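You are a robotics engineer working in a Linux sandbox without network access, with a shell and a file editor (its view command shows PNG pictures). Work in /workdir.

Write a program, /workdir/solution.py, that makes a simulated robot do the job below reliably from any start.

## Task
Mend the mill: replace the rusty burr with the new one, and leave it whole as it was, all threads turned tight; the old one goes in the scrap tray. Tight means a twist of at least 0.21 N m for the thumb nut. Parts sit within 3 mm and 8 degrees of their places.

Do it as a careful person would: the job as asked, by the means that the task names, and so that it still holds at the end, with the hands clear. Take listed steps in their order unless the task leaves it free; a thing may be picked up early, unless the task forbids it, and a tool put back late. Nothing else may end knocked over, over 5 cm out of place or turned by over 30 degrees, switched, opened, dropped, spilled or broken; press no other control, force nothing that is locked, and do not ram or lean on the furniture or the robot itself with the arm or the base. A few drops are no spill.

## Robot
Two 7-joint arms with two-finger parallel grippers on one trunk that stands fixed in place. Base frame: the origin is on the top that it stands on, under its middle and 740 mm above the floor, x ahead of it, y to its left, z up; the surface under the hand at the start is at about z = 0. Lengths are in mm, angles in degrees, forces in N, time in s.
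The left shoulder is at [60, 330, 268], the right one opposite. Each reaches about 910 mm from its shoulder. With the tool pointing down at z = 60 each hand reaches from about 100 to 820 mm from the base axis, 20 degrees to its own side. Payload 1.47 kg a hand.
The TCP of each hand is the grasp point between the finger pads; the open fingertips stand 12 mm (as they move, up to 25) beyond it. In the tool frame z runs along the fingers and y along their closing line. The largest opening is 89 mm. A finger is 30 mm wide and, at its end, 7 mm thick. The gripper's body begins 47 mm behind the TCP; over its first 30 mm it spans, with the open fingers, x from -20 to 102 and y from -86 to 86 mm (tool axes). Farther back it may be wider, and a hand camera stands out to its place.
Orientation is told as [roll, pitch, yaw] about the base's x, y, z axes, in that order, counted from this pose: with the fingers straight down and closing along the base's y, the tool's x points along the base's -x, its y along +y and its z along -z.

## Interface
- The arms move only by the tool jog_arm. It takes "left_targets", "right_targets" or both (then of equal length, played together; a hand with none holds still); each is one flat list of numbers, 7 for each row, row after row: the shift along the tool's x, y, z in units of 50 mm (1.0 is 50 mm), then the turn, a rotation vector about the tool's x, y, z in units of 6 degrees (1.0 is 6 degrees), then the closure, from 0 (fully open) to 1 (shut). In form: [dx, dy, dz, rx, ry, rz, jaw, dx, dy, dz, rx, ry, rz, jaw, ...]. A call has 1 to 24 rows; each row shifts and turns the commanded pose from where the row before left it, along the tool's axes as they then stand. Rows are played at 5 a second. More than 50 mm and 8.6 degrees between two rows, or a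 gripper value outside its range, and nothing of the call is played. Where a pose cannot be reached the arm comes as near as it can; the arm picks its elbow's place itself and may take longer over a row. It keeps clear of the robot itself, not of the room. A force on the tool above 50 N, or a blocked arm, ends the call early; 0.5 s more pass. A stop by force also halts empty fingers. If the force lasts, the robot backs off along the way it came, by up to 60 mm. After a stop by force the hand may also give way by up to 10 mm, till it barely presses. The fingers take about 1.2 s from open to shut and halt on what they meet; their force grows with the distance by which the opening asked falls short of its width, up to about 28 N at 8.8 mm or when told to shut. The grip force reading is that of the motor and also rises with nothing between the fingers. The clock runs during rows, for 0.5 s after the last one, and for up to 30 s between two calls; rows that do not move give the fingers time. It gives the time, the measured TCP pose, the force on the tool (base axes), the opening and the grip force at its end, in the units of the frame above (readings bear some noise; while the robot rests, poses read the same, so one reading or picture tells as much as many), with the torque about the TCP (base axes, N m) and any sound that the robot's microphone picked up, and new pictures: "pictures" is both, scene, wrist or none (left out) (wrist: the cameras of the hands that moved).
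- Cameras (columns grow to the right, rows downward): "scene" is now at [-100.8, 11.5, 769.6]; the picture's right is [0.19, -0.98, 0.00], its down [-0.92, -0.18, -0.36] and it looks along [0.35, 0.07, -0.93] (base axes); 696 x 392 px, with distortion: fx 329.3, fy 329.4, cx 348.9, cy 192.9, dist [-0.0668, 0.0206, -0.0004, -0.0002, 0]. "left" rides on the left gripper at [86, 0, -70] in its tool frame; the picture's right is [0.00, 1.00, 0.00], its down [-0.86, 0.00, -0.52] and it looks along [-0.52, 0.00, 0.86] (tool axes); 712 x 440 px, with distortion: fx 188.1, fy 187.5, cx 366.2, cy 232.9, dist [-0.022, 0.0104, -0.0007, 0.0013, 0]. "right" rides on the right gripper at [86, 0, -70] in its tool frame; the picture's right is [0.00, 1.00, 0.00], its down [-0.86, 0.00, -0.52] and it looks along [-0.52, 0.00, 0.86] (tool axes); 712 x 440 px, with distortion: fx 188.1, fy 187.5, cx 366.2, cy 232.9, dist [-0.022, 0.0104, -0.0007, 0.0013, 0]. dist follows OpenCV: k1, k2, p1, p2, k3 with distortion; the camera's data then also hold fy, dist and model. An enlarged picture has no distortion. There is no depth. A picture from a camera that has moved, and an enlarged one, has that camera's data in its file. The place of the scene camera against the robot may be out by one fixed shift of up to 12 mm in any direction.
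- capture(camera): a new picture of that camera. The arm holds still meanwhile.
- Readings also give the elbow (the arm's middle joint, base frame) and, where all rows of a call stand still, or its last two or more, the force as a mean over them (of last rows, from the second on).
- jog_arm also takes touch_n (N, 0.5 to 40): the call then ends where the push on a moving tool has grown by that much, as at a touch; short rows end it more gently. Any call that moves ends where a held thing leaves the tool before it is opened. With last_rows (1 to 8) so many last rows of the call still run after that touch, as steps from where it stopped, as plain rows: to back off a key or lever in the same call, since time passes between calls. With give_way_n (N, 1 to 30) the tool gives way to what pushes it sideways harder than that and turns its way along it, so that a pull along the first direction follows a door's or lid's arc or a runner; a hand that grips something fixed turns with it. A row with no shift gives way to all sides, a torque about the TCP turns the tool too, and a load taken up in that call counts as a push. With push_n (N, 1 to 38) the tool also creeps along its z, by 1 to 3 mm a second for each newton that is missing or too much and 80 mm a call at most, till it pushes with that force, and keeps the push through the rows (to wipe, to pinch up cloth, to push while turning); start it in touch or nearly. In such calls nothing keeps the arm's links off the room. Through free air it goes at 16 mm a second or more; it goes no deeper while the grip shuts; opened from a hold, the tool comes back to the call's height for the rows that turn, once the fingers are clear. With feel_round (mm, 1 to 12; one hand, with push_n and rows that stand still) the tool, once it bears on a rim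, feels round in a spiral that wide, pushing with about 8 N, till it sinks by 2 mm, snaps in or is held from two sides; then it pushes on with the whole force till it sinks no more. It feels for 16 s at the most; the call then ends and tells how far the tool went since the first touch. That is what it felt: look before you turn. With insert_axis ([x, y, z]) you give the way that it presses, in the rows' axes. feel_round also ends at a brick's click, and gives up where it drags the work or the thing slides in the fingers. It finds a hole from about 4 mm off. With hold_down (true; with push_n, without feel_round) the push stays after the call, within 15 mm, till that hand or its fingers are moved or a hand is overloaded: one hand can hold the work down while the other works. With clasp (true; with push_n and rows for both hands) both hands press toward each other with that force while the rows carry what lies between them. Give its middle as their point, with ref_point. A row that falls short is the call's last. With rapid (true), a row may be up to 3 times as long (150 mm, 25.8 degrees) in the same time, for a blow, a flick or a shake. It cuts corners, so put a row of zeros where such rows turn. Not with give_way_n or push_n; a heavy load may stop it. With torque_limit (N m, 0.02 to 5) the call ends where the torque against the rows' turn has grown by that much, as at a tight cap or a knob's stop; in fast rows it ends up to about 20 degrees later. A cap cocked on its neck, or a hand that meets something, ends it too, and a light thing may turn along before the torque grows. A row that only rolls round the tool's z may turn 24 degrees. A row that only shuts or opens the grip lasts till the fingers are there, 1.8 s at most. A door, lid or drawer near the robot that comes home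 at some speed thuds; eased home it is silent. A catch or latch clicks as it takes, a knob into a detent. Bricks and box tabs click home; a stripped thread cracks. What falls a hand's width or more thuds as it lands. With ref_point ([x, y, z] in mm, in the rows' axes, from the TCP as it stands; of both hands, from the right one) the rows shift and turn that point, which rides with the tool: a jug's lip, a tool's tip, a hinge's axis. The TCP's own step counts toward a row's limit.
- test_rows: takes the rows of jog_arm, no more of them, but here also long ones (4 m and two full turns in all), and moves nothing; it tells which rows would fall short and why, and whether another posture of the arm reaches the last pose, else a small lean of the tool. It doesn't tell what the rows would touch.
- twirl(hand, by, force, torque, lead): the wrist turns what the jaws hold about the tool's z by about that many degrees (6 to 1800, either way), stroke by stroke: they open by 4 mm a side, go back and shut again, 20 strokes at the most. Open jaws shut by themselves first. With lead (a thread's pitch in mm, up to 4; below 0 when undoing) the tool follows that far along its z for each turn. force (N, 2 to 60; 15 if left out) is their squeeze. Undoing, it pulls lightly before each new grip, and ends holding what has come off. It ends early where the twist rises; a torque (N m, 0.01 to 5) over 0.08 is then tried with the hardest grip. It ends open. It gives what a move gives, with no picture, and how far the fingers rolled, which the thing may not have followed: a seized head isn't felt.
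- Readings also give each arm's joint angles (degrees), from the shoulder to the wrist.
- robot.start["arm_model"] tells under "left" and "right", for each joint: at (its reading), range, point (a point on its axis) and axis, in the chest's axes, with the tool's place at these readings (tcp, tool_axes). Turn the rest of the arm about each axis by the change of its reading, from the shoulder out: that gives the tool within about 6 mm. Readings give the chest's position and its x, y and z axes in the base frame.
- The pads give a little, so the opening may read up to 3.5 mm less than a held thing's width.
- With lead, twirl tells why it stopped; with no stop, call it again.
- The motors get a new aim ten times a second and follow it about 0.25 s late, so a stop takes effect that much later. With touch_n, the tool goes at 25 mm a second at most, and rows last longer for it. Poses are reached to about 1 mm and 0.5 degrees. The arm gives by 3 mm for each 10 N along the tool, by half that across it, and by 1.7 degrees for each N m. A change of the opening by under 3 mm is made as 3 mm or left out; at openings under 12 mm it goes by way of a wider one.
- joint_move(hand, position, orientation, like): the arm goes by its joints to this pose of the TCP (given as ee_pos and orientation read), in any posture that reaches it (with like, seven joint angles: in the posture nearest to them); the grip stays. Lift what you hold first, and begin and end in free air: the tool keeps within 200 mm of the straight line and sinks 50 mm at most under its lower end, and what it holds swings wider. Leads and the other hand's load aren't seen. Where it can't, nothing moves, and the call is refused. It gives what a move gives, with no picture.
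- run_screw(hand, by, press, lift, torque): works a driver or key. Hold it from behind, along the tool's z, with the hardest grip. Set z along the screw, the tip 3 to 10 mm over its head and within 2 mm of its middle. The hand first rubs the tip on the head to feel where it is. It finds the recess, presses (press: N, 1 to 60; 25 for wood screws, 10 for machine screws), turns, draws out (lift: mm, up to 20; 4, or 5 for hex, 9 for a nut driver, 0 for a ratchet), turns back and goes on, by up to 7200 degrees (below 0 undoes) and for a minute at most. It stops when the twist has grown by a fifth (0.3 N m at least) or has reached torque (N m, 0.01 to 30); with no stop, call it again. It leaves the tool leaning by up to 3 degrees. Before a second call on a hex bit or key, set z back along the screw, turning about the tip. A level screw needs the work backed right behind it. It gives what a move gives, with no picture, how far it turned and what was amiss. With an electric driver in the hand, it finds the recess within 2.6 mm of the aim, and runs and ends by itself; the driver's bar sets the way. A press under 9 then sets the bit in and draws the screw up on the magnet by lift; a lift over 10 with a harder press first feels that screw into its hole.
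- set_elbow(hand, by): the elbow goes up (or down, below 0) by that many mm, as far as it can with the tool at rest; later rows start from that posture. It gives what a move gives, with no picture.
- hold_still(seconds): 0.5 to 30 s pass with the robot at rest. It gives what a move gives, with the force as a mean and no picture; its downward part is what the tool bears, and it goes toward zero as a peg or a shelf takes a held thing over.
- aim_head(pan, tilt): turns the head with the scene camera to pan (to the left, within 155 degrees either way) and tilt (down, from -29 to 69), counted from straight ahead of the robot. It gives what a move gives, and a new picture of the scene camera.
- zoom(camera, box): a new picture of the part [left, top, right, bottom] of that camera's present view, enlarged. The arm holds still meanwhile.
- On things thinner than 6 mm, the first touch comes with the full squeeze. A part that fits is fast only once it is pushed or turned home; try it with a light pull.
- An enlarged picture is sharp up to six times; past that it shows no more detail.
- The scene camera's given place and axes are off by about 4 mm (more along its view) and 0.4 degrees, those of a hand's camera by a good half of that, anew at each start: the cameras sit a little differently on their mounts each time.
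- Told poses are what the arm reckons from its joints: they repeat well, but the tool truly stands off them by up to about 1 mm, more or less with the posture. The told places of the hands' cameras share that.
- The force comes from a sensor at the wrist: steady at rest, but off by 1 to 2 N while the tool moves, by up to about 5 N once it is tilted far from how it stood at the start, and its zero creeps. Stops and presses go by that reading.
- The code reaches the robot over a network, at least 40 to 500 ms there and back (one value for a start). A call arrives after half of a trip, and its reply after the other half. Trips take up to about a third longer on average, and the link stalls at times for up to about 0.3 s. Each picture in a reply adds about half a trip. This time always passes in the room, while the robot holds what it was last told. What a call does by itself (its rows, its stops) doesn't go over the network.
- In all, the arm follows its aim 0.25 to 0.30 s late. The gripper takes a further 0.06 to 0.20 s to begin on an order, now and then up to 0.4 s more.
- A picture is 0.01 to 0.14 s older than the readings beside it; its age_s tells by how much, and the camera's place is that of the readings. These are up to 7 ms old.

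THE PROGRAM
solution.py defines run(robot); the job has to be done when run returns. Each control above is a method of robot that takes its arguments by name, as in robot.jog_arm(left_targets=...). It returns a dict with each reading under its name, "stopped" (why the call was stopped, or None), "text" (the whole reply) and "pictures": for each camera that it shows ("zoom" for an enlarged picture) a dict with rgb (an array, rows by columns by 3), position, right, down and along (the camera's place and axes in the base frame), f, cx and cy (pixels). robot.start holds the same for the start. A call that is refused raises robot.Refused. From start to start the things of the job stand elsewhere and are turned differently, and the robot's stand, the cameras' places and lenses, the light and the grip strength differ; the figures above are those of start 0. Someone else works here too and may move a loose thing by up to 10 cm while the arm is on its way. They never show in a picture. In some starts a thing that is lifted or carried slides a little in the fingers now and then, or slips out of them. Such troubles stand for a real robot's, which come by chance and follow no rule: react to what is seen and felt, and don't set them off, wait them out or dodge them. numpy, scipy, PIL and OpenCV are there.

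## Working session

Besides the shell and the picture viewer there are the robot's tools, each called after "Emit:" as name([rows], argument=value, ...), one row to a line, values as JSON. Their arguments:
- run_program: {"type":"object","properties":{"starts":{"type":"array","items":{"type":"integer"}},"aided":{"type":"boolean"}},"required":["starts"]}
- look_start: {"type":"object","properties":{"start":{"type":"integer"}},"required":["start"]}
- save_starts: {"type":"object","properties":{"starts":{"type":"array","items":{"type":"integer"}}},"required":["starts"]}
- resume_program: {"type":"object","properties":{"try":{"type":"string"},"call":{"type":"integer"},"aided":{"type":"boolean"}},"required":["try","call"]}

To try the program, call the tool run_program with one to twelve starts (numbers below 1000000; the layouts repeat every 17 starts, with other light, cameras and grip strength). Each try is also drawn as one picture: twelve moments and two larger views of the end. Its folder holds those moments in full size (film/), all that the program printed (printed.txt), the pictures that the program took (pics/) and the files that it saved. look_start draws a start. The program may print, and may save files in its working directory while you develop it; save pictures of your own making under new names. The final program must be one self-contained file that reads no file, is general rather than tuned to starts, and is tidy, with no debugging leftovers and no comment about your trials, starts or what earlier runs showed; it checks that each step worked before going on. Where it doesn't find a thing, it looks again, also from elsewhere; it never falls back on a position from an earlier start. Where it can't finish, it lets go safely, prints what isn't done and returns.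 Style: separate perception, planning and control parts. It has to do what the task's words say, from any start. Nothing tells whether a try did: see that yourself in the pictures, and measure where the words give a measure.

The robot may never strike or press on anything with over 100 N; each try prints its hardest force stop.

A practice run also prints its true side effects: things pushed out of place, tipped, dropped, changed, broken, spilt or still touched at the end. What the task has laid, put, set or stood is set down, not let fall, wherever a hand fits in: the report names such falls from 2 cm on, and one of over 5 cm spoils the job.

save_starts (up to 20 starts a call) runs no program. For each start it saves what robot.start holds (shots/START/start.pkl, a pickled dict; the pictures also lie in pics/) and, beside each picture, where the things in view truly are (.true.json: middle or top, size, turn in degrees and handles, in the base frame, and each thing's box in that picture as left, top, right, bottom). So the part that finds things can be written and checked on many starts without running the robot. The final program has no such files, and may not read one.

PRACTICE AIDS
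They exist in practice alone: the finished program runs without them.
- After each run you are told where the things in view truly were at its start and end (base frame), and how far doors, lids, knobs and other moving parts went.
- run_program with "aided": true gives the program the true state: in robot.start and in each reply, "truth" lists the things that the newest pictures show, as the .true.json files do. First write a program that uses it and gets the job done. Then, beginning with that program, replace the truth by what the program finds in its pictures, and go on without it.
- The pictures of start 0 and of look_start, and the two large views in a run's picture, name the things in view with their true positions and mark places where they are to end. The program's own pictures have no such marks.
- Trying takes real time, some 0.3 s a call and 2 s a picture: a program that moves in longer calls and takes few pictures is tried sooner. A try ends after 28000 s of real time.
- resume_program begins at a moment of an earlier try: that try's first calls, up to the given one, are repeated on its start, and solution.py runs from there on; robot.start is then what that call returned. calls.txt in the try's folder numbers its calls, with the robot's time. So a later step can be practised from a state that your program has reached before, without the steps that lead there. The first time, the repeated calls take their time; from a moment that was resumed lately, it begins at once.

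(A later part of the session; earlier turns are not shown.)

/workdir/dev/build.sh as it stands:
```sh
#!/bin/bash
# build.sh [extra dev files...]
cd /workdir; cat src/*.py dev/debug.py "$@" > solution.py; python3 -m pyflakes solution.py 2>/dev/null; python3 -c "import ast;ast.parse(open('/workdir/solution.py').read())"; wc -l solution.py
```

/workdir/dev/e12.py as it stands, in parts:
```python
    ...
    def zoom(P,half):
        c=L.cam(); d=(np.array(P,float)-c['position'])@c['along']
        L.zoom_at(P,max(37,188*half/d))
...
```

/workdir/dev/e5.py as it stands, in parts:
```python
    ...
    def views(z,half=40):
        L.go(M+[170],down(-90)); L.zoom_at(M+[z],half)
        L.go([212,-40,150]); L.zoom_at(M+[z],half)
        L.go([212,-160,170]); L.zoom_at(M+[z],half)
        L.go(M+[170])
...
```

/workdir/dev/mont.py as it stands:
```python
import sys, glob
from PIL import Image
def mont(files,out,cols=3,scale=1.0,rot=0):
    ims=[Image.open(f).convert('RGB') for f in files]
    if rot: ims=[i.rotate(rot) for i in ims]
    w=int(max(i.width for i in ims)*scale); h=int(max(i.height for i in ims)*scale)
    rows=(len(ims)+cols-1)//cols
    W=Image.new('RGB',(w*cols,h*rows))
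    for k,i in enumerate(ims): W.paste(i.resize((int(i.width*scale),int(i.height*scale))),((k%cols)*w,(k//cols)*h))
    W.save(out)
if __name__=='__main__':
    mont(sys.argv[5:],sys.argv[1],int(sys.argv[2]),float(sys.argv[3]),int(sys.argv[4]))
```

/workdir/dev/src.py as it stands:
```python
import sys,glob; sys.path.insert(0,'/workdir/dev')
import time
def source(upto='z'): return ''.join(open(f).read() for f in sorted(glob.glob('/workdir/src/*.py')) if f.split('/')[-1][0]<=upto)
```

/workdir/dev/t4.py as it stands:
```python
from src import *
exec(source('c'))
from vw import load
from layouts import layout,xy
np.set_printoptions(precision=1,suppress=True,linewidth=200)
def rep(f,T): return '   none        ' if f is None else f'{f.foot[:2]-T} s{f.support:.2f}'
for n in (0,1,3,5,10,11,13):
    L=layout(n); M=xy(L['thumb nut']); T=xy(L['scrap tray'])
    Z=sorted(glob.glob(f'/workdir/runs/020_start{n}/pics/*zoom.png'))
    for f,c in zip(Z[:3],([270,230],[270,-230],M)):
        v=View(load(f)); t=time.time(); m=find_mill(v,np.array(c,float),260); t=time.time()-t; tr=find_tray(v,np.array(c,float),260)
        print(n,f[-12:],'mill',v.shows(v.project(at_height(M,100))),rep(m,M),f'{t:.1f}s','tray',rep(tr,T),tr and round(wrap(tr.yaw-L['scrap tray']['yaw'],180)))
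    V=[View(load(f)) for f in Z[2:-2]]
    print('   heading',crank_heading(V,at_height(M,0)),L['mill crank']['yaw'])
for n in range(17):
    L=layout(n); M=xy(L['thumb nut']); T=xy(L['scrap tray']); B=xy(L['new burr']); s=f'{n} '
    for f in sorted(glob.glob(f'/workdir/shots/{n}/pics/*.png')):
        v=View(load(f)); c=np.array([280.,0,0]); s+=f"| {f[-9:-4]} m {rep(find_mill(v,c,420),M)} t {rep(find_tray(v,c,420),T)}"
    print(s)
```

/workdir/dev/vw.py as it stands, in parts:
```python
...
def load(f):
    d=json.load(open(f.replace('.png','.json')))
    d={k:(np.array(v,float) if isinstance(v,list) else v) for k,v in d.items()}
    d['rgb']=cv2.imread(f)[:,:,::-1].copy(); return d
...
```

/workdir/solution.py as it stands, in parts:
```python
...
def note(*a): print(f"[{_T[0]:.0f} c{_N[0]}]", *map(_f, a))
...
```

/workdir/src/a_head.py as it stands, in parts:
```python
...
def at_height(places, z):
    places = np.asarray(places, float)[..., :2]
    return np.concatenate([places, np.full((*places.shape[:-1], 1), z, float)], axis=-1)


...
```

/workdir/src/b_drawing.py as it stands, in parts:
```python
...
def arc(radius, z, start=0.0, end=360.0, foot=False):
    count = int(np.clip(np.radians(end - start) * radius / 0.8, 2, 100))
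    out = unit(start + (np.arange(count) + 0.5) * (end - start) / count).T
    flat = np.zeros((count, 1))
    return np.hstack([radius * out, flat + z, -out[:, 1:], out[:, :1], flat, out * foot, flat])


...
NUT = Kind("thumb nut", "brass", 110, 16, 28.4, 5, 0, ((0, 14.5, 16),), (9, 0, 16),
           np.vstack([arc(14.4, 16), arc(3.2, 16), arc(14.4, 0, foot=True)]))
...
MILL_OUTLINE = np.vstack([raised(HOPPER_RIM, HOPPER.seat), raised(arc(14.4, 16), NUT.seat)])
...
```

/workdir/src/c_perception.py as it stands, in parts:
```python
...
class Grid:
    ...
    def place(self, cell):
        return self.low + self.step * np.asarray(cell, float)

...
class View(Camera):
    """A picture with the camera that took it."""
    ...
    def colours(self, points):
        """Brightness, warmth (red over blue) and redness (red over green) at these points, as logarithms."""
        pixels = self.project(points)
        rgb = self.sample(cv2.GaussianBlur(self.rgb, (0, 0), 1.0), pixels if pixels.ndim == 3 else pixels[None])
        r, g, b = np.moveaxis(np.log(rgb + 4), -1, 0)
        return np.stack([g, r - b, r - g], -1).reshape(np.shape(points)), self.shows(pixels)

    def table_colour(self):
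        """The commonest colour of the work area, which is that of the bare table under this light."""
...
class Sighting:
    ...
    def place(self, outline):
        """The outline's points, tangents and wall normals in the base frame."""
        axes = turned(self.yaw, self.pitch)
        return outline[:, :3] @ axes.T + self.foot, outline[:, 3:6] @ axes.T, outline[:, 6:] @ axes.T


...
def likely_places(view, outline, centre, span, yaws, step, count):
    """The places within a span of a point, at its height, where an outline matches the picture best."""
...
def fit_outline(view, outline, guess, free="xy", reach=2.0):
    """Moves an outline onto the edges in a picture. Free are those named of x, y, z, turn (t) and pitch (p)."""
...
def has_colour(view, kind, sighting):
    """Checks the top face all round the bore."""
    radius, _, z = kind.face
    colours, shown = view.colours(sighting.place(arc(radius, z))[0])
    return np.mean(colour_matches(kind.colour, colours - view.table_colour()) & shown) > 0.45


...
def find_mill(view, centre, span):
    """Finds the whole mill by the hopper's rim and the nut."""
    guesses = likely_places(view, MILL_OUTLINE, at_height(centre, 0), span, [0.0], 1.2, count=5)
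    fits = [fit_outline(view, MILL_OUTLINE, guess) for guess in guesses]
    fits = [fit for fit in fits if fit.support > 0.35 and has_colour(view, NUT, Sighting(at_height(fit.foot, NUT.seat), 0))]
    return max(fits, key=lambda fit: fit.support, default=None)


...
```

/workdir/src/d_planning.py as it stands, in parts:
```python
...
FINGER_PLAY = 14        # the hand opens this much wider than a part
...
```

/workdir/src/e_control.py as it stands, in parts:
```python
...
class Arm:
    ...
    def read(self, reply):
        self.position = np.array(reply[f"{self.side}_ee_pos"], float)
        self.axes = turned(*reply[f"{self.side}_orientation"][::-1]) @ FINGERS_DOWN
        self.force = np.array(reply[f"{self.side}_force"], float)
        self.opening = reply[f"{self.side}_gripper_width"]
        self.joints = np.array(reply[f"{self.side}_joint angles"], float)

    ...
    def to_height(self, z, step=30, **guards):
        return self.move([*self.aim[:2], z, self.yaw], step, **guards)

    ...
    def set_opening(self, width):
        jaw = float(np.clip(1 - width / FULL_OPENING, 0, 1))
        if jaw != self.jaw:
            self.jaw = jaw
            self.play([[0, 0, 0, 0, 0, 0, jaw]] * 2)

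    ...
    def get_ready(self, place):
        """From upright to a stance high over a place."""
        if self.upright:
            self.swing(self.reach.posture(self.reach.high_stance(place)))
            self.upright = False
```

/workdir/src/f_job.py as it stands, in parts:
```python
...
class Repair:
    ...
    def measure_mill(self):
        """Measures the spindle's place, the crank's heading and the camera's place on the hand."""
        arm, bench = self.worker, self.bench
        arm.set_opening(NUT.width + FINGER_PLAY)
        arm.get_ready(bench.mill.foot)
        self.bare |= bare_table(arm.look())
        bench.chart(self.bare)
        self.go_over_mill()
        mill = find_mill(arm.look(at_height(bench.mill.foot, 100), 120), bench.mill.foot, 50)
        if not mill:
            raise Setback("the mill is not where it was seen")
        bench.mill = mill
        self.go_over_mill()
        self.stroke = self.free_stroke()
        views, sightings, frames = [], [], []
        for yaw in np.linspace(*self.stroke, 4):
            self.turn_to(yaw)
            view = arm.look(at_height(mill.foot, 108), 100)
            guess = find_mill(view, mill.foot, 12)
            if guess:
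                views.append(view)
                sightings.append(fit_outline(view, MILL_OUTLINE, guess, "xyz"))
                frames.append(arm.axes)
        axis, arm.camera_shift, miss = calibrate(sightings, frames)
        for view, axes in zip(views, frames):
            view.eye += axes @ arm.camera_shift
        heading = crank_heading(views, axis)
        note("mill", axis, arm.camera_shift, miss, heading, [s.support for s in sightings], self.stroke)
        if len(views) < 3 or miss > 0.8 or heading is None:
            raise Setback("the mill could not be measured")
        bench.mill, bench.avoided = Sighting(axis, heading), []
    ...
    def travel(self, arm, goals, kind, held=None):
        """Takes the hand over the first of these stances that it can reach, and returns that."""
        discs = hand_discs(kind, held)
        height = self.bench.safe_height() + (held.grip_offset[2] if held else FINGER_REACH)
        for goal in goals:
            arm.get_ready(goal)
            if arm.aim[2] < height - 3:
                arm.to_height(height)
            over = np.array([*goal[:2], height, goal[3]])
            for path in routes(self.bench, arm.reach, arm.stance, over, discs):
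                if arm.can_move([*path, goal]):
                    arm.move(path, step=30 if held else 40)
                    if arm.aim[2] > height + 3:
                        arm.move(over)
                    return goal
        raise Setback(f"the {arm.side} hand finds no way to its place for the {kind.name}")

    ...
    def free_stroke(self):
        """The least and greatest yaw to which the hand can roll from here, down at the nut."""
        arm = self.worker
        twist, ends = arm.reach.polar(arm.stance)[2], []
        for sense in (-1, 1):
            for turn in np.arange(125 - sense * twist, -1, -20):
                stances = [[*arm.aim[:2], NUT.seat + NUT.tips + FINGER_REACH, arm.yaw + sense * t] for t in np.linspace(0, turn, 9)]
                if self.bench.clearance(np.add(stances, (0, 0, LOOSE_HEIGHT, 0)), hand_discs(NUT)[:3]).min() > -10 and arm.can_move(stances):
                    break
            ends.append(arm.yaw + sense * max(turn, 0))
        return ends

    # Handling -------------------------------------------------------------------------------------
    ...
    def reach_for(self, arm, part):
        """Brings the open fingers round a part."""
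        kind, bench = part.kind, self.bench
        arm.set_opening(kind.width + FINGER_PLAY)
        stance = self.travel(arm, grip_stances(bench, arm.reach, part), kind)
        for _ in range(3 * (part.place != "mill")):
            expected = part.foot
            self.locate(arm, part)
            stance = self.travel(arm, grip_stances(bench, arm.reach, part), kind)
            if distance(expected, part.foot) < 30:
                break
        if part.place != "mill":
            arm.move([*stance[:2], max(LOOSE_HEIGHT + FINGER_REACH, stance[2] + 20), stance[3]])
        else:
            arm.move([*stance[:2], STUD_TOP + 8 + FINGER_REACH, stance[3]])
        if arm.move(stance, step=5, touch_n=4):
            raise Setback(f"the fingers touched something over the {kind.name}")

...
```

```bash
cd /workdir; python3 - <<'E'
s=open('src/f_job.py').read()
s=s.replace('''        for goal in goals:
            arm.get_ready(goal)
            if arm.aim[2] < height - 3:
                arm.to_height(height)
''','''        if arm.aim[2] < height - 3:
            arm.to_height(height)
        if not held:
            arm.set_opening(kind.width + FINGER_PLAY)
        for goal in goals:
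            arm.get_ready(goal)
''')
s=s.replace('''        arm.set_opening(kind.width + FINGER_PLAY)
        stance = self.travel(arm, grip_stances''','''        stance = self.travel(arm, grip_stances''')
s=s.replace('''        arm.set_opening(NUT.width + FINGER_PLAY)
        arm.get_ready(bench.mill.foot)''','''        arm.get_ready(bench.mill.foot)''')
s=s.replace("        return ends\n","        return ends[0], ends[0] + (ends[1] - ends[0]) // 30 * 30\n")
open('src/f_job.py','w').write(s)
E
dev/build.sh; python3 dev/mont.py pics/a.png 3 0.8 0 $(ls runs/022_start0/pics/*.png | tail -9)
```

```text
1152 solution.py
```

Emit:
run_program(starts=[0], aided=true)

```text
start 0: the program ran to its end; ended at 19 s after 16 calls; force stops 0; side effects: none; picture: runs/023_start0/film.png
truly, at the start (base frame, mm): new burr middle [105.0, -14.0, 20.0], turned -28.0 degrees; brass hopper middle [212.0, -100.0, 68.0], turned -90.0 degrees; notched collar middle [212.0, -100.0, 96.0], turned -90.0 degrees; mill crank middle [212.0, -145.0, 121.0], turned -90.0 degrees; thumb nut middle [212.0, -100.0, 118.0], turned -90.0 degrees; rusty burr middle [212.0, -100.0, 46.0], turned -90.0 degrees; scrap tray top [247.0, 167.0, 4.0], turned 88.0 degrees; leaflet middle [512.0, -68.0, 133.0], turned -92.0 degrees; scrap tray middle [247.0, 167.0, 13.0], turned 88.0 degrees
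truly, at the end (base frame, mm): new burr middle [105.0, -14.0, 20.0], turned -28.0 degrees; brass bush middle [212.0, -100.0, 74.0], turned -90.0 degrees; brass hopper middle [212.0, -100.0, 68.0], turned -90.0 degrees; notched collar middle [212.0, -100.0, 96.0], turned -90.0 degrees; mill crank middle [212.0, -145.0, 121.0], turned -90.0 degrees; thumb nut middle [212.0, -100.0, 118.0], turned -90.0 degrees; rusty burr middle [212.0, -100.0, 46.0], turned -90.0 degrees; scrap tray top [247.0, 167.0, 4.0], turned 88.0 degrees; leaflet middle [512.0, -68.0, 133.0], turned -92.0 degrees; scrap tray middle [247.0, 167.0, 13.0], turned 88.0 degrees
Not done: the mill is not where it was seen
```

View /workdir/pics/a.png

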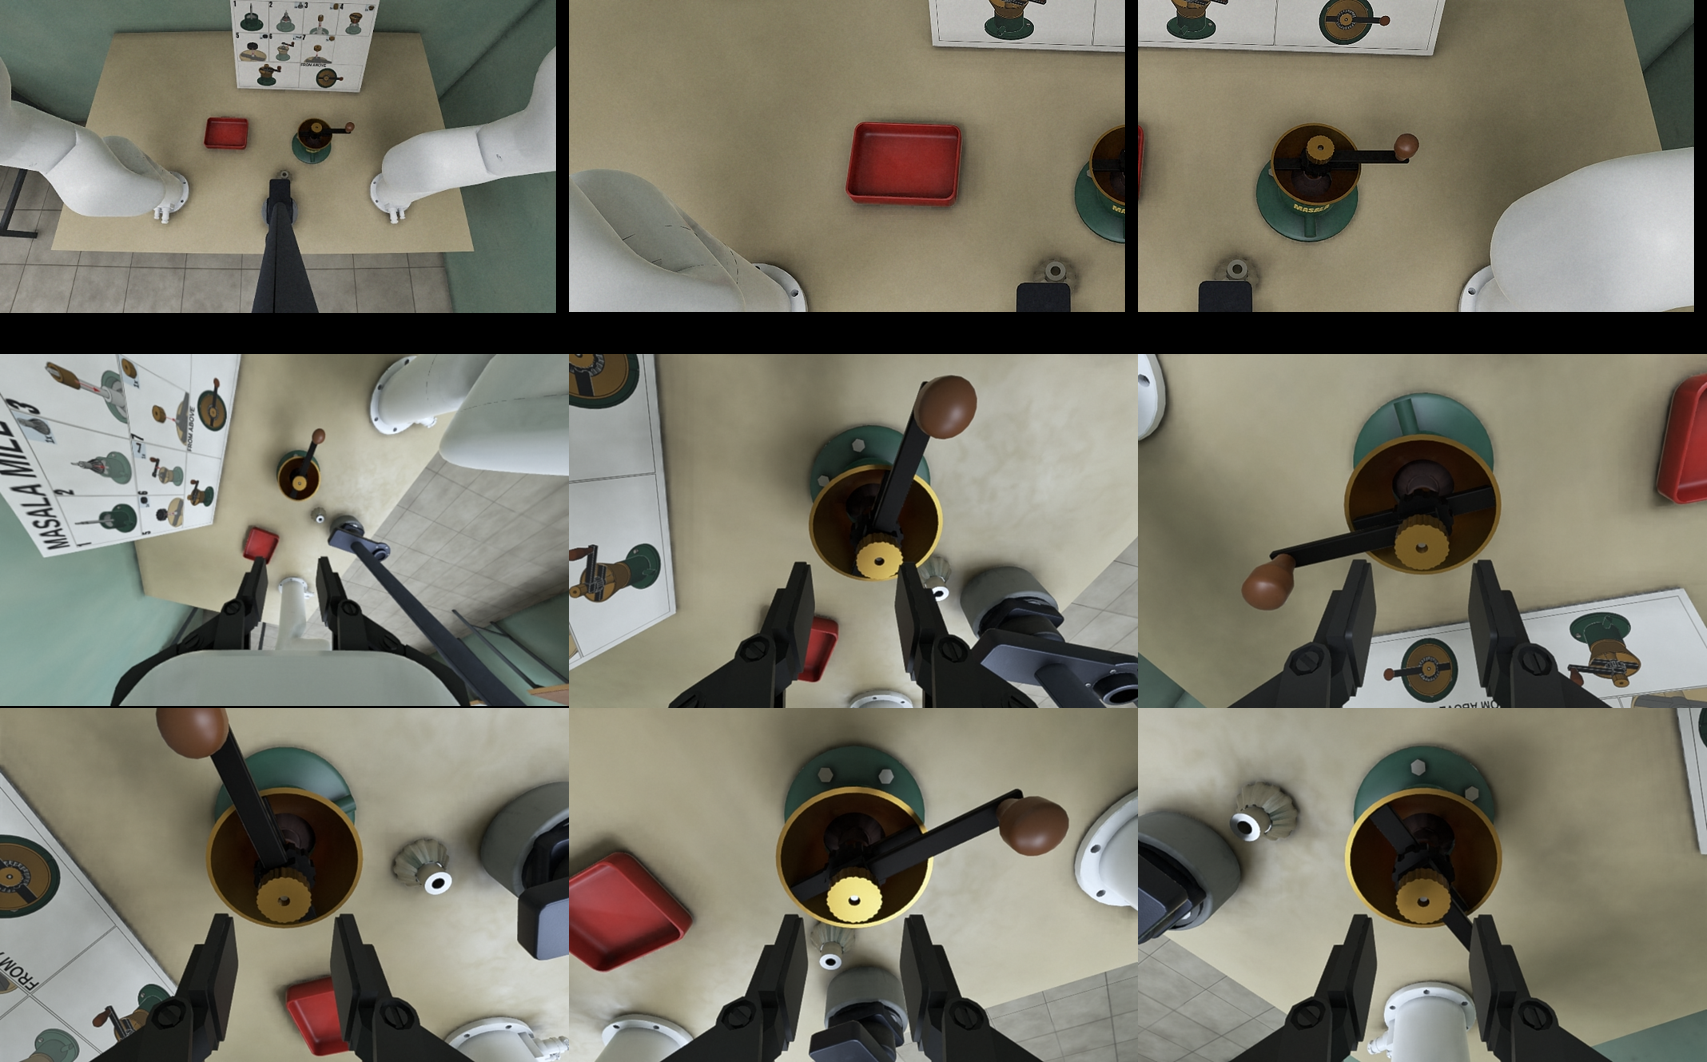

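```bash
cd /workdir/dev; cat > t5.py <<'E'
from src import *
exec(source('c'))
from vw import load
np.set_printoptions(precision=2,suppress=True,linewidth=200)
for f in sorted(glob.glob('/workdir/runs/023_start0/pics/*zoom.png'))[2:]+sorted(glob.glob('/workdir/runs/022_start0/pics/*zoom.png'))[2:]:
    v=View(load(f)); c=np.array([212,-100,0.])
    for g in likely_places(v,MILL_OUTLINE,c,50,[0.],1.2,2):
        for fr in('xy','xyz'):
            s=fit_outline(v,MILL_OUTLINE,g,fr); col=np.median(v.colours(Sighting(at_height(s.foot,110),0).place(arc(9,16))[0])[0]-v.table_colour(),0)
            print(f[-12:],fr,g.foot-c,s.foot-c,round(s.support,2),col,v.table_colour())
E
python3 t5.py
```

```text
018_zoom.png xy [0.4 0.4 0. ] [ 0.45 -0.14  0.  ] 0.32 [0.04 0.6  0.13] [5.04 0.19 0.03]
018_zoom.png xyz [0.4 0.4 0. ] [-0.06  1.78 -2.74] 0.86 [0.05 0.6  0.13] [5.04 0.19 0.03]
018_zoom.png xy [0.4 0.4 0. ] [-0.18  0.5   0.  ] 0.36 [0.06 0.59 0.12] [5.04 0.19 0.03]
018_zoom.png xyz [0.4 0.4 0. ] [-0.11  1.58 -2.42] 0.84 [0.05 0.59 0.12] [5.04 0.19 0.03]
025_zoom.png xy [-0.8 -0.8  0. ] [-0.88 -1.05  0.  ] 0.44 [-0.46  0.82  0.21] [4.95 0.22 0.03]
025_zoom.png xyz [-0.8 -0.8  0. ] [ 0.76 -1.09 -2.23] 0.93 [-0.46  0.82  0.21] [4.95 0.22 0.03]
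025_zoom.png xy [-18.8   5.2   0. ] [-18.75   4.9    0.  ] 0.19 [-2.25 -0.21 -0.03] [4.95 0.22 0.03]
025_zoom.png xyz [-18.8   5.2   0. ] [-19.06   4.99   0.82] 0.2 [-2.25 -0.2  -0.01] [4.95 0.22 0.03]
027_zoom.png xy [ 0.4 -0.8  0. ] [ 0.33 -0.6   0.  ] 0.45 [-0.6   0.84  0.22] [5.02 0.2  0.03]
027_zoom.png xyz [ 0.4 -0.8  0. ] [ 1.05  0.93 -2.21] 0.96 [-0.61  0.84  0.22] [5.02 0.2  0.03]
027_zoom.png xy [ -6.8 -16.4   0. ] [ -6.61 -16.65   0.  ] 0.12 [-1.93 -0.16 -0.02] [5.02 0.2  0.03]
027_zoom.png xyz [ -6.8 -16.4   0. ] [ -7.01 -18.53   5.55] 0.19 [-1.95 -0.2  -0.04] [5.02 0.2  0.03]
029_zoom.png xy [0.4 0.4 0. ] [-0.03  0.47  0.  ] 0.42 [0.37 0.33 0.02] [5.06 0.19 0.03]
029_zoom.png xyz [0.4 0.4 0. ] [-1.54  1.35 -2.44] 0.96 [0.37 0.32 0.02] [5.06 0.19 0.03]
029_zoom.png xy [ 29.2 -15.2   0. ] [ 28.15 -15.01   0.  ] 0.21 [-2.69  0.05  0.17] [5.06 0.19 0.03]
029_zoom.png xyz [ 29.2 -15.2   0. ] [ 27.46 -14.54  -2.78] 0.26 [-2.69  0.04  0.16] [5.06 0.19 0.03]
031_zoom.png xy [-0.8  0.4  0. ] [-1.47 -0.28  0.  ] 0.35 [-0.22  0.73  0.21] [4.84 0.23 0.03]
031_zoom.png xyz [-0.8  0.4  0. ] [-2.05 -0.65 -2.36] 0.93 [-0.21  0.73  0.21] [4.84 0.23 0.03]
031_zoom.png xy [10. 16.  0.] [ 9.8  15.18  0.  ] 0.13 [-1.54 -0.09  0.03] [4.84 0.23 0.03]
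031_zoom.png xyz [10. 16.  0.] [10.38 16.23  2.8 ] 0.14 [-1.53 -0.12 -0.01] [4.84 0.23 0.03]
```

```bash
cd /workdir; python3 - <<'E'
s=open('src/c_perception.py').read()
s=s.replace('''    """Finds the whole mill by the hopper's rim and the nut."""''','''    """Finds the whole mill by the hopper's rim and the nut. Its height is left free, as the camera's may be off."""''')
s=s.replace('''    fits = [fit_outline(view, MILL_OUTLINE, guess) for guess in guesses]
    fits = [fit for fit in fits if fit.support > 0.35 and has_colour(view, NUT, Sighting(at_height(fit.foot, NUT.seat), 0))]
''','''    fits = [fit_outline(view, MILL_OUTLINE, guess, "xyz") for guess in guesses]
    fits = [fit for fit in fits if fit.support > 0.45 and abs(fit.foot[2]) < 40
            and has_colour(view, NUT, Sighting(fit.foot + (0, 0, NUT.seat), 0))]
''')
open('src/c_perception.py','w').write(s)
s=open('src/f_job.py').read()
s=s.replace('''            guess = find_mill(view, mill.foot, 12)
            if guess:
                views.append(view)
                sightings.append(fit_outline(view, MILL_OUTLINE, guess, "xyz"))
''','''            sighting = find_mill(view, mill.foot, 12)
            if sighting:
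                views.append(view)
                sightings.append(sighting)
''')
open('src/f_job.py','w').write(s)
E
dev/build.sh; cd dev; python3 t4.py | cut -c1-190
```

```text
1153 solution.py
0 005_zoom.png mill False    none         0.3s tray [16.5 -0.3] s1.02 0
0 006_zoom.png mill True [13.  -1.9] s0.96 0.3s tray    none         None
0 011_zoom.png mill True [-0.1  1.7] s0.96 0.3s tray [  0.  -21.3] s0.79 0
   heading 269.7092968913887 -90.0
1 005_zoom.png mill True [-5.   3.4] s0.85 0.3s tray [-4.4  2.9] s1.00 1
1 006_zoom.png mill True    none         0.2s tray    none         None
1 011_zoom.png mill True [-1.4 -1.2] s0.94 0.2s tray    none         None
   heading 224.6066855078567 -135.0
3 005_zoom.png mill True [11.4 -1.5] s0.82 0.2s tray [16.5  0.5] s1.01 1
3 006_zoom.png mill True    none         0.1s tray    none         None
3 011_zoom.png mill True [ 1.7 -1.4] s0.97 0.3s tray [ 3.2 -1.2] s0.99 0
   heading 226.74658344183632 -135.0
5 005_zoom.png mill False    none         0.3s tray [ 0.  19.9] s0.97 0
5 006_zoom.png mill True [-6.7 15.6] s0.83 0.2s tray    none         None
5 011_zoom.png mill True [-4.6 -2. ] s0.95 0.2s tray    none         None
   heading 268.4503095975452 -90.0
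10 005_zoom.png mill False    none         0.3s tray [12. -7.] s1.00 -1
10 006_zoom.png mill True [ 6.3 -7.8] s0.93 0.2s tray [12. -7.] s1.00 -1
10 010_zoom.png mill True [2.7 0.3] s0.96 0.2s tray    none         None
   heading 271.4643995770399 -90.0
11 005_zoom.png mill True [-1.8 -5.3] s0.86 0.2s tray [ 1.7 -4.6] s1.01 0
11 006_zoom.png mill True    none         0.2s tray    none         None
11 010_zoom.png mill True [-2.3  3.2] s0.97 0.3s tray [-5.8 -1.2] s0.89 0
   heading 223.17350523465416 -135.0
13 005_zoom.png mill True [-2.5 -2.9] s0.96 0.3s tray [ 1.1 -0.5] s1.04 0
13 006_zoom.png mill True    none         0.2s tray    none         None
13 010_zoom.png mill True [-1.1  2.4] s0.97 0.3s tray [-3.4 -1.8] s0.86 0
   heading 223.38475108294307 -135.0
0 | _left m [ 0.3 -1.9] s0.62 t [ 2. -2.] s0.98| right m [-0.5 -2. ] s0.67 t [-1. -4.] s1.00| scene m [20.  -2.2] s0.66 t [17.1  1.8] s1.01
1 | _left m    none         t [2.9 2. ] s1.02| right m    none         t [ 0.9 -4.1] s0.97| scene m [2.6 5.4] s0.72 t [-3.7  1.3] s0.98
2 | _left m [ 5.1 -2.9] s0.69 t [ 8.5 -4.8] s0.92| right m [0.3 2.6] s0.46 t [-0.  -2.8] s1.05| scene m [11.9  4. ] s0.66 t [9.7 8.3] s1.00
3 | _left m    none         t [-1.5  0.5] s1.03| right m    none         t [10. -7.] s0.85| scene m [19.6  1.3] s0.68 t [14.7 -3.1] s0.98
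4 | _left m [ 0.8 -0.4] s0.77 t [8.  3.1] s0.89| right m    none         t    none        | scene m [22.8 -3.8] s0.69 t [17.2  0.2] s0.99
5 | _left m    none         t    none        | right m    none         t    none        | scene m [3.2 9.5] s0.69 t [-2.6 20.7] s1.01
6 | _left m [ 2.2 -3.4] s0.49 t [ 2.6 -2.5] s0.99| right m [ 2.4 -0.4] s0.62 t [ 22.5 -49.5] s0.62| scene m [ 7.2 -2.3] s0.67 t [-1.4  4.1] s0.99
7 | _left m    none         t    none        | right m    none         t    none        | scene m [14.6 -9.2] s0.65 t [ 5.5 -0.8] s0.99
8 | _left m    none         t [-1.7 -2. ] s1.01| right m    none         t [-9.7  0.9] s0.78| scene m [7.  7.6] s0.65 t [2.2 4.4] s0.99
9 | _left m [ 0.8 -3. ] s0.49 t    none        | right m [-0.5  9.2] s0.55 t [ 25. -18.] s0.78| scene m [ 10.1 -21. ] s0.54 t [-3.7 -8.7] s0.96
10 | _left m    none         t    none        | right m [-3.1  1.5] s0.68 t [5. 3.] s0.88| scene m    none         t [11. -7.] s0.96
11 | _left m    none         t [1.4 2.6] s1.04| right m [-4.4 -2.3] s0.67 t [-5.5 -1.7] s1.00| scene m [ 2.  -3.8] s0.65 t [-3.4 -7.7] s0.97
12 | _left m    none         t    none        | right m [0.5 1.9] s0.63 t [ 3.2 -4.2] s1.03| scene m [15.1  3.7] s0.57 t [ 4.  12.5] s0.98
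13 | _left m    none         t [3.8 0.2] s1.03| right m    none         t [-0.4 -1.8] s1.00| scene m [ 0.8 -0.9] s0.65 t [-1.  0.] s1.03
14 | _left m [-0.8 -1.8] s0.63 t [-1.2 -0.8] s0.98| right m [1.9 2.7] s0.50 t    none        | scene m [ 21.7 -11.4] s0.61 t [11.4 -2.9] s0.99
15 | _left m [ 3.3 -0.9] s0.74 t    none        | right m [-3.6  2.5] s0.57 t [ 18.5 -11.8] s0.84| scene m [8.9 7.1] s0.65 t [ 0.4 10. ] s0.97
16 | _left m [0.3 2.5] s0.55 t [6. 4.] s0.92| right m [0.5 6.2] s0.52 t    none        | scene m [ 12.4 -10.8] s0.58 t [ 3. -0.] s0.98
```

Emit:
run_program(starts=[0], aided=true)

```text
start 0: the program ran to its end; ended at 559 s after 356 calls; force stops 0; side effects: none; picture: runs/024_start0/film.png
truly, at the start (base frame, mm): new burr middle [105.0, -14.0, 20.0], turned -28.0 degrees; brass hopper middle [212.0, -100.0, 68.0], turned -90.0 degrees; notched collar middle [212.0, -100.0, 96.0], turned -90.0 degrees; mill crank middle [212.0, -145.0, 121.0], turned -90.0 degrees; thumb nut middle [212.0, -100.0, 118.0], turned -90.0 degrees; rusty burr middle [212.0, -100.0, 46.0], turned -90.0 degrees; scrap tray top [247.0, 167.0, 4.0], turned 88.0 degrees; leaflet middle [512.0, -68.0, 133.0], turned -92.0 degrees; scrap tray middle [247.0, 167.0, 13.0], turned 88.0 degrees
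truly, at the end (base frame, mm): new burr middle [212.0, -101.0, 46.0], turned -29.0 degrees; brass hopper middle [212.0, -100.0, 68.0], turned -90.0 degrees; notched collar middle [212.0, -100.0, 96.0], turned -87.0 degrees; mill crank middle [211.0, -145.0, 121.0], turned -92.0 degrees; thumb nut middle [212.0, -100.0, 118.0], turned 108.0 degrees; rusty burr middle [240.0, 165.0, 24.0], turned -58.0 degrees; scrap tray top [247.0, 167.0, 4.0], turned 88.0 degrees; leaflet middle [512.0, -68.0, 133.0], turned -92.0 degrees
seat new burr True [-0.38 -0.03  0.1 ] [-0.7 -0.2 -1.7]
[308 c193] locate bush ([ 0.34 -0.11  0.  ] -205.80 0.96)
[313 c198] between bush ([0.03 0.33 0.  ] -205.80 1.00)
[315 c200] between bush ([-0.07  0.01  0.  ] -205.80 0.90)
[315 c200] lift bush [ 0.74  0.28 27.2 ] -150.00
[320 c204] between bush ([-0.47  0.21 -0.  ] -269.78 0.89)
[326 c207] seat bush True [ 0.77 -0.27 -0.1 ] [-0.5 -0.2  0.7]
[334 c213] locate hopper ([-0.38 -1.17  0.  ] -178.75 0.76)
[339 c218] between hopper ([-0.13 -0.37 -0.  ] -0.04 0.75)
[340 c220] between hopper ([-0.09  0.45 -0.  ] -0.18 0.77)
[340 c220] lift hopper [-0.92 -0.1  63.8 ] -179.79
[347 c224] between hopper ([-0.42  0.6  -0.  ] -1.02 0.78)
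[355 c227] seat hopper True [ 0.25 -0.47  0.2 ] [-0.4 -0.4 -1.3]
[363 c233] locate notched collar ([-0.24 -0.4   0.  ] -142.94 0.72)
[369 c238] between notched collar ([-0.15 -0.02 -0.  ] -149.67 0.85)
[371 c240] between notched collar ([-0.05 -0.03 -0.  ] -150.10 0.84)
[371 c240] lift notched collar [-0.97 -0.39 26.59] -150.23
[377 c244] between notched collar ([0.91 0.75 0.  ] -265.31 0.78)
[382 c247] seat notched collar True [0.41 0.05 1.71] [-0.1  0.1  0.6]
[388 c253] locate crank ([-0.43 -0.01  0.  ] -0.19 0.88)
[396 c258] between crank ([-0.05  0.1  -0.  ] 0.03 0.83)
[398 c260] between crank ([-0.09 -0.23  0.  ] -0.18 0.83)
[398 c260] lift crank [-0.29  0.35 27.6 ] -179.84
[402 c264] between crank ([ 0.42  0.59 -0.  ] 0.44 0.64)
[406 c267] seat crank True [ 0.2 -0.3  0. ] [-0.6 -0.4  0.3]
[414 c273] locate thumb nut ([-0.65 -0.01  0.  ] 67.16 0.72)
[420 c278] between thumb nut ([-0.7  -0.18 -0.  ] 67.16 0.75)
[422 c280] between thumb nut ([ 0.09 -0.74  0.  ] 67.16 0.68)
[422 c280] lift thumb nut [-0.11 -0.48 29.7 ] -45.24
[426 c284] between thumb nut ([-0.11  0.33 -0.  ] 90.22 0.56)
[430 c287] seat thumb nut True [-0.17 -0.12  0.3 ] [-0.7 -1.   0.5]
[439 c293] screw 240.00 False 28.00 [ 2.  -1.2  0.4]
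[448 c298] screw 480.00 False 28.00 [-0.7  0.5  3.8]
[457 c303] screw 720.00 False 28.00 [-0.9  0.8  3.3]
[467 c308] screw 960.00 False 28.00 [-1.1  0.4  3.2]
[476 c313] screw 1200.00 False 28.00 [ 0.2 -2.6  0.2]
[484 c318] screw 1440.00 False 28.00 [-0.8 -0.4  3. ]
[494 c323] screw 1680.00 False 28.00 [ 0.2 -1.1  0.2]
[503 c328] screw 1920.00 False 28.00 [-0.2 -1.8  0.2]
[519 c334] screw 2160.00 False 28.00 [-0.1 -1.4  0.6]
[528 c339] screw 2186.95 True 28.00 [-0.5 -1.4  0.3]
[540 c344] tight False 60.00 28.80
[552 c349] tight False 60.00 28.80
[557 c354] heading 267.67 269.78
```

```bash
cd /workdir; head -36 runs/024_start0/printed.txt
```

```text
[27 c28] mill [211.55 -99.91   0.  ] [ 1.29  0.76 -2.5 ] 0.22 269.78 (0.94 0.96 0.96 0.94) (-15.45 224.55)
[43 c37] undo 240.00 28.00 [ 2.9 -0.1  0.1]
[52 c42] undo 480.00 28.00 [ 2.5 -0.1  0.3]
[61 c47] undo 720.00 28.00 [2.8 0.3 0.2]
[70 c52] undo 960.00 28.00 [ 3.3 -0.7  0.1]
[79 c57] undo 1200.00 28.00 [2.7 0.1 0.2]
[88 c62] undo 1440.00 28.00 [ 2.5 -0.4  0. ]
[97 c67] undo 1680.00 28.00 [ 3.  -1.1 -0.7]
[106 c72] undo 1920.00 28.00 [2.8 0.1 0.1]
[116 c77] undo 2160.00 28.00 [ 2.1 -0.2 -0.1]
[125 c82] undo 2400.00 28.00 [ 2.8 -0.2  0.1]
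[126 c83] lift thumb nut [-0.73  0.1  33.3 ] -45.24
[136 c90] set down thumb nut True -0.60
[149 c98] lift crank [-0.33  0.   27.  ] -180.00
[161 c105] set down crank True 0.10
[172 c113] lift notched collar [ 0.36 -0.16 27.3 ] -150.00
[185 c120] set down notched collar True 0.30
[200 c128] lift hopper [ 0.    1.16 62.7 ] -180.00
[215 c135] set down hopper True 0.30
[229 c143] lift bush [-0.4   0.53 27.  ] -150.00
[242 c150] set down bush True 0.20
[255 c158] lift rusty burr [ 0.45  0.03 53.  ] -150.00
[265 c163] tray Sighting(foot=array([239.83, 165.81,   0.  ]), yaw=90.0, pitch=0.0, support=np.float64(0.9199998474121094))
[272 c168] set down rusty burr True 0.30
[279 c173] locate new burr ([-16.62   2.39   0.  ] 0.00 0.93)
[287 c178] between new burr ([-0.2  -0.02 -0.  ] 0.00 1.00)
[289 c180] between new burr ([ 0.03  0.2  -0.  ] 0.00 0.95)
[289 c180] lift new burr [-0.76  0.41 53.7 ] 120.00
[293 c184] between new burr ([ 0.17  0.28 -0.  ] 0.22 0.95)
[301 c187] seat new burr True [-0.38 -0.03  0.1 ] [-0.7 -0.2 -1.7]
[308 c193] locate bush ([ 0.34 -0.11  0.  ] -205.80 0.96)
[313 c198] between bush ([0.03 0.33 0.  ] -205.80 1.00)
[315 c200] between bush ([-0.07  0.01  0.  ] -205.80 0.90)
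[315 c200] lift bush [ 0.74  0.28 27.2 ] -150.00
[320 c204] between bush ([-0.47  0.21 -0.  ] -269.78 0.89)
[326 c207] seat bush True [ 0.77 -0.27 -0.1 ] [-0.5 -0.2  0.7]
```

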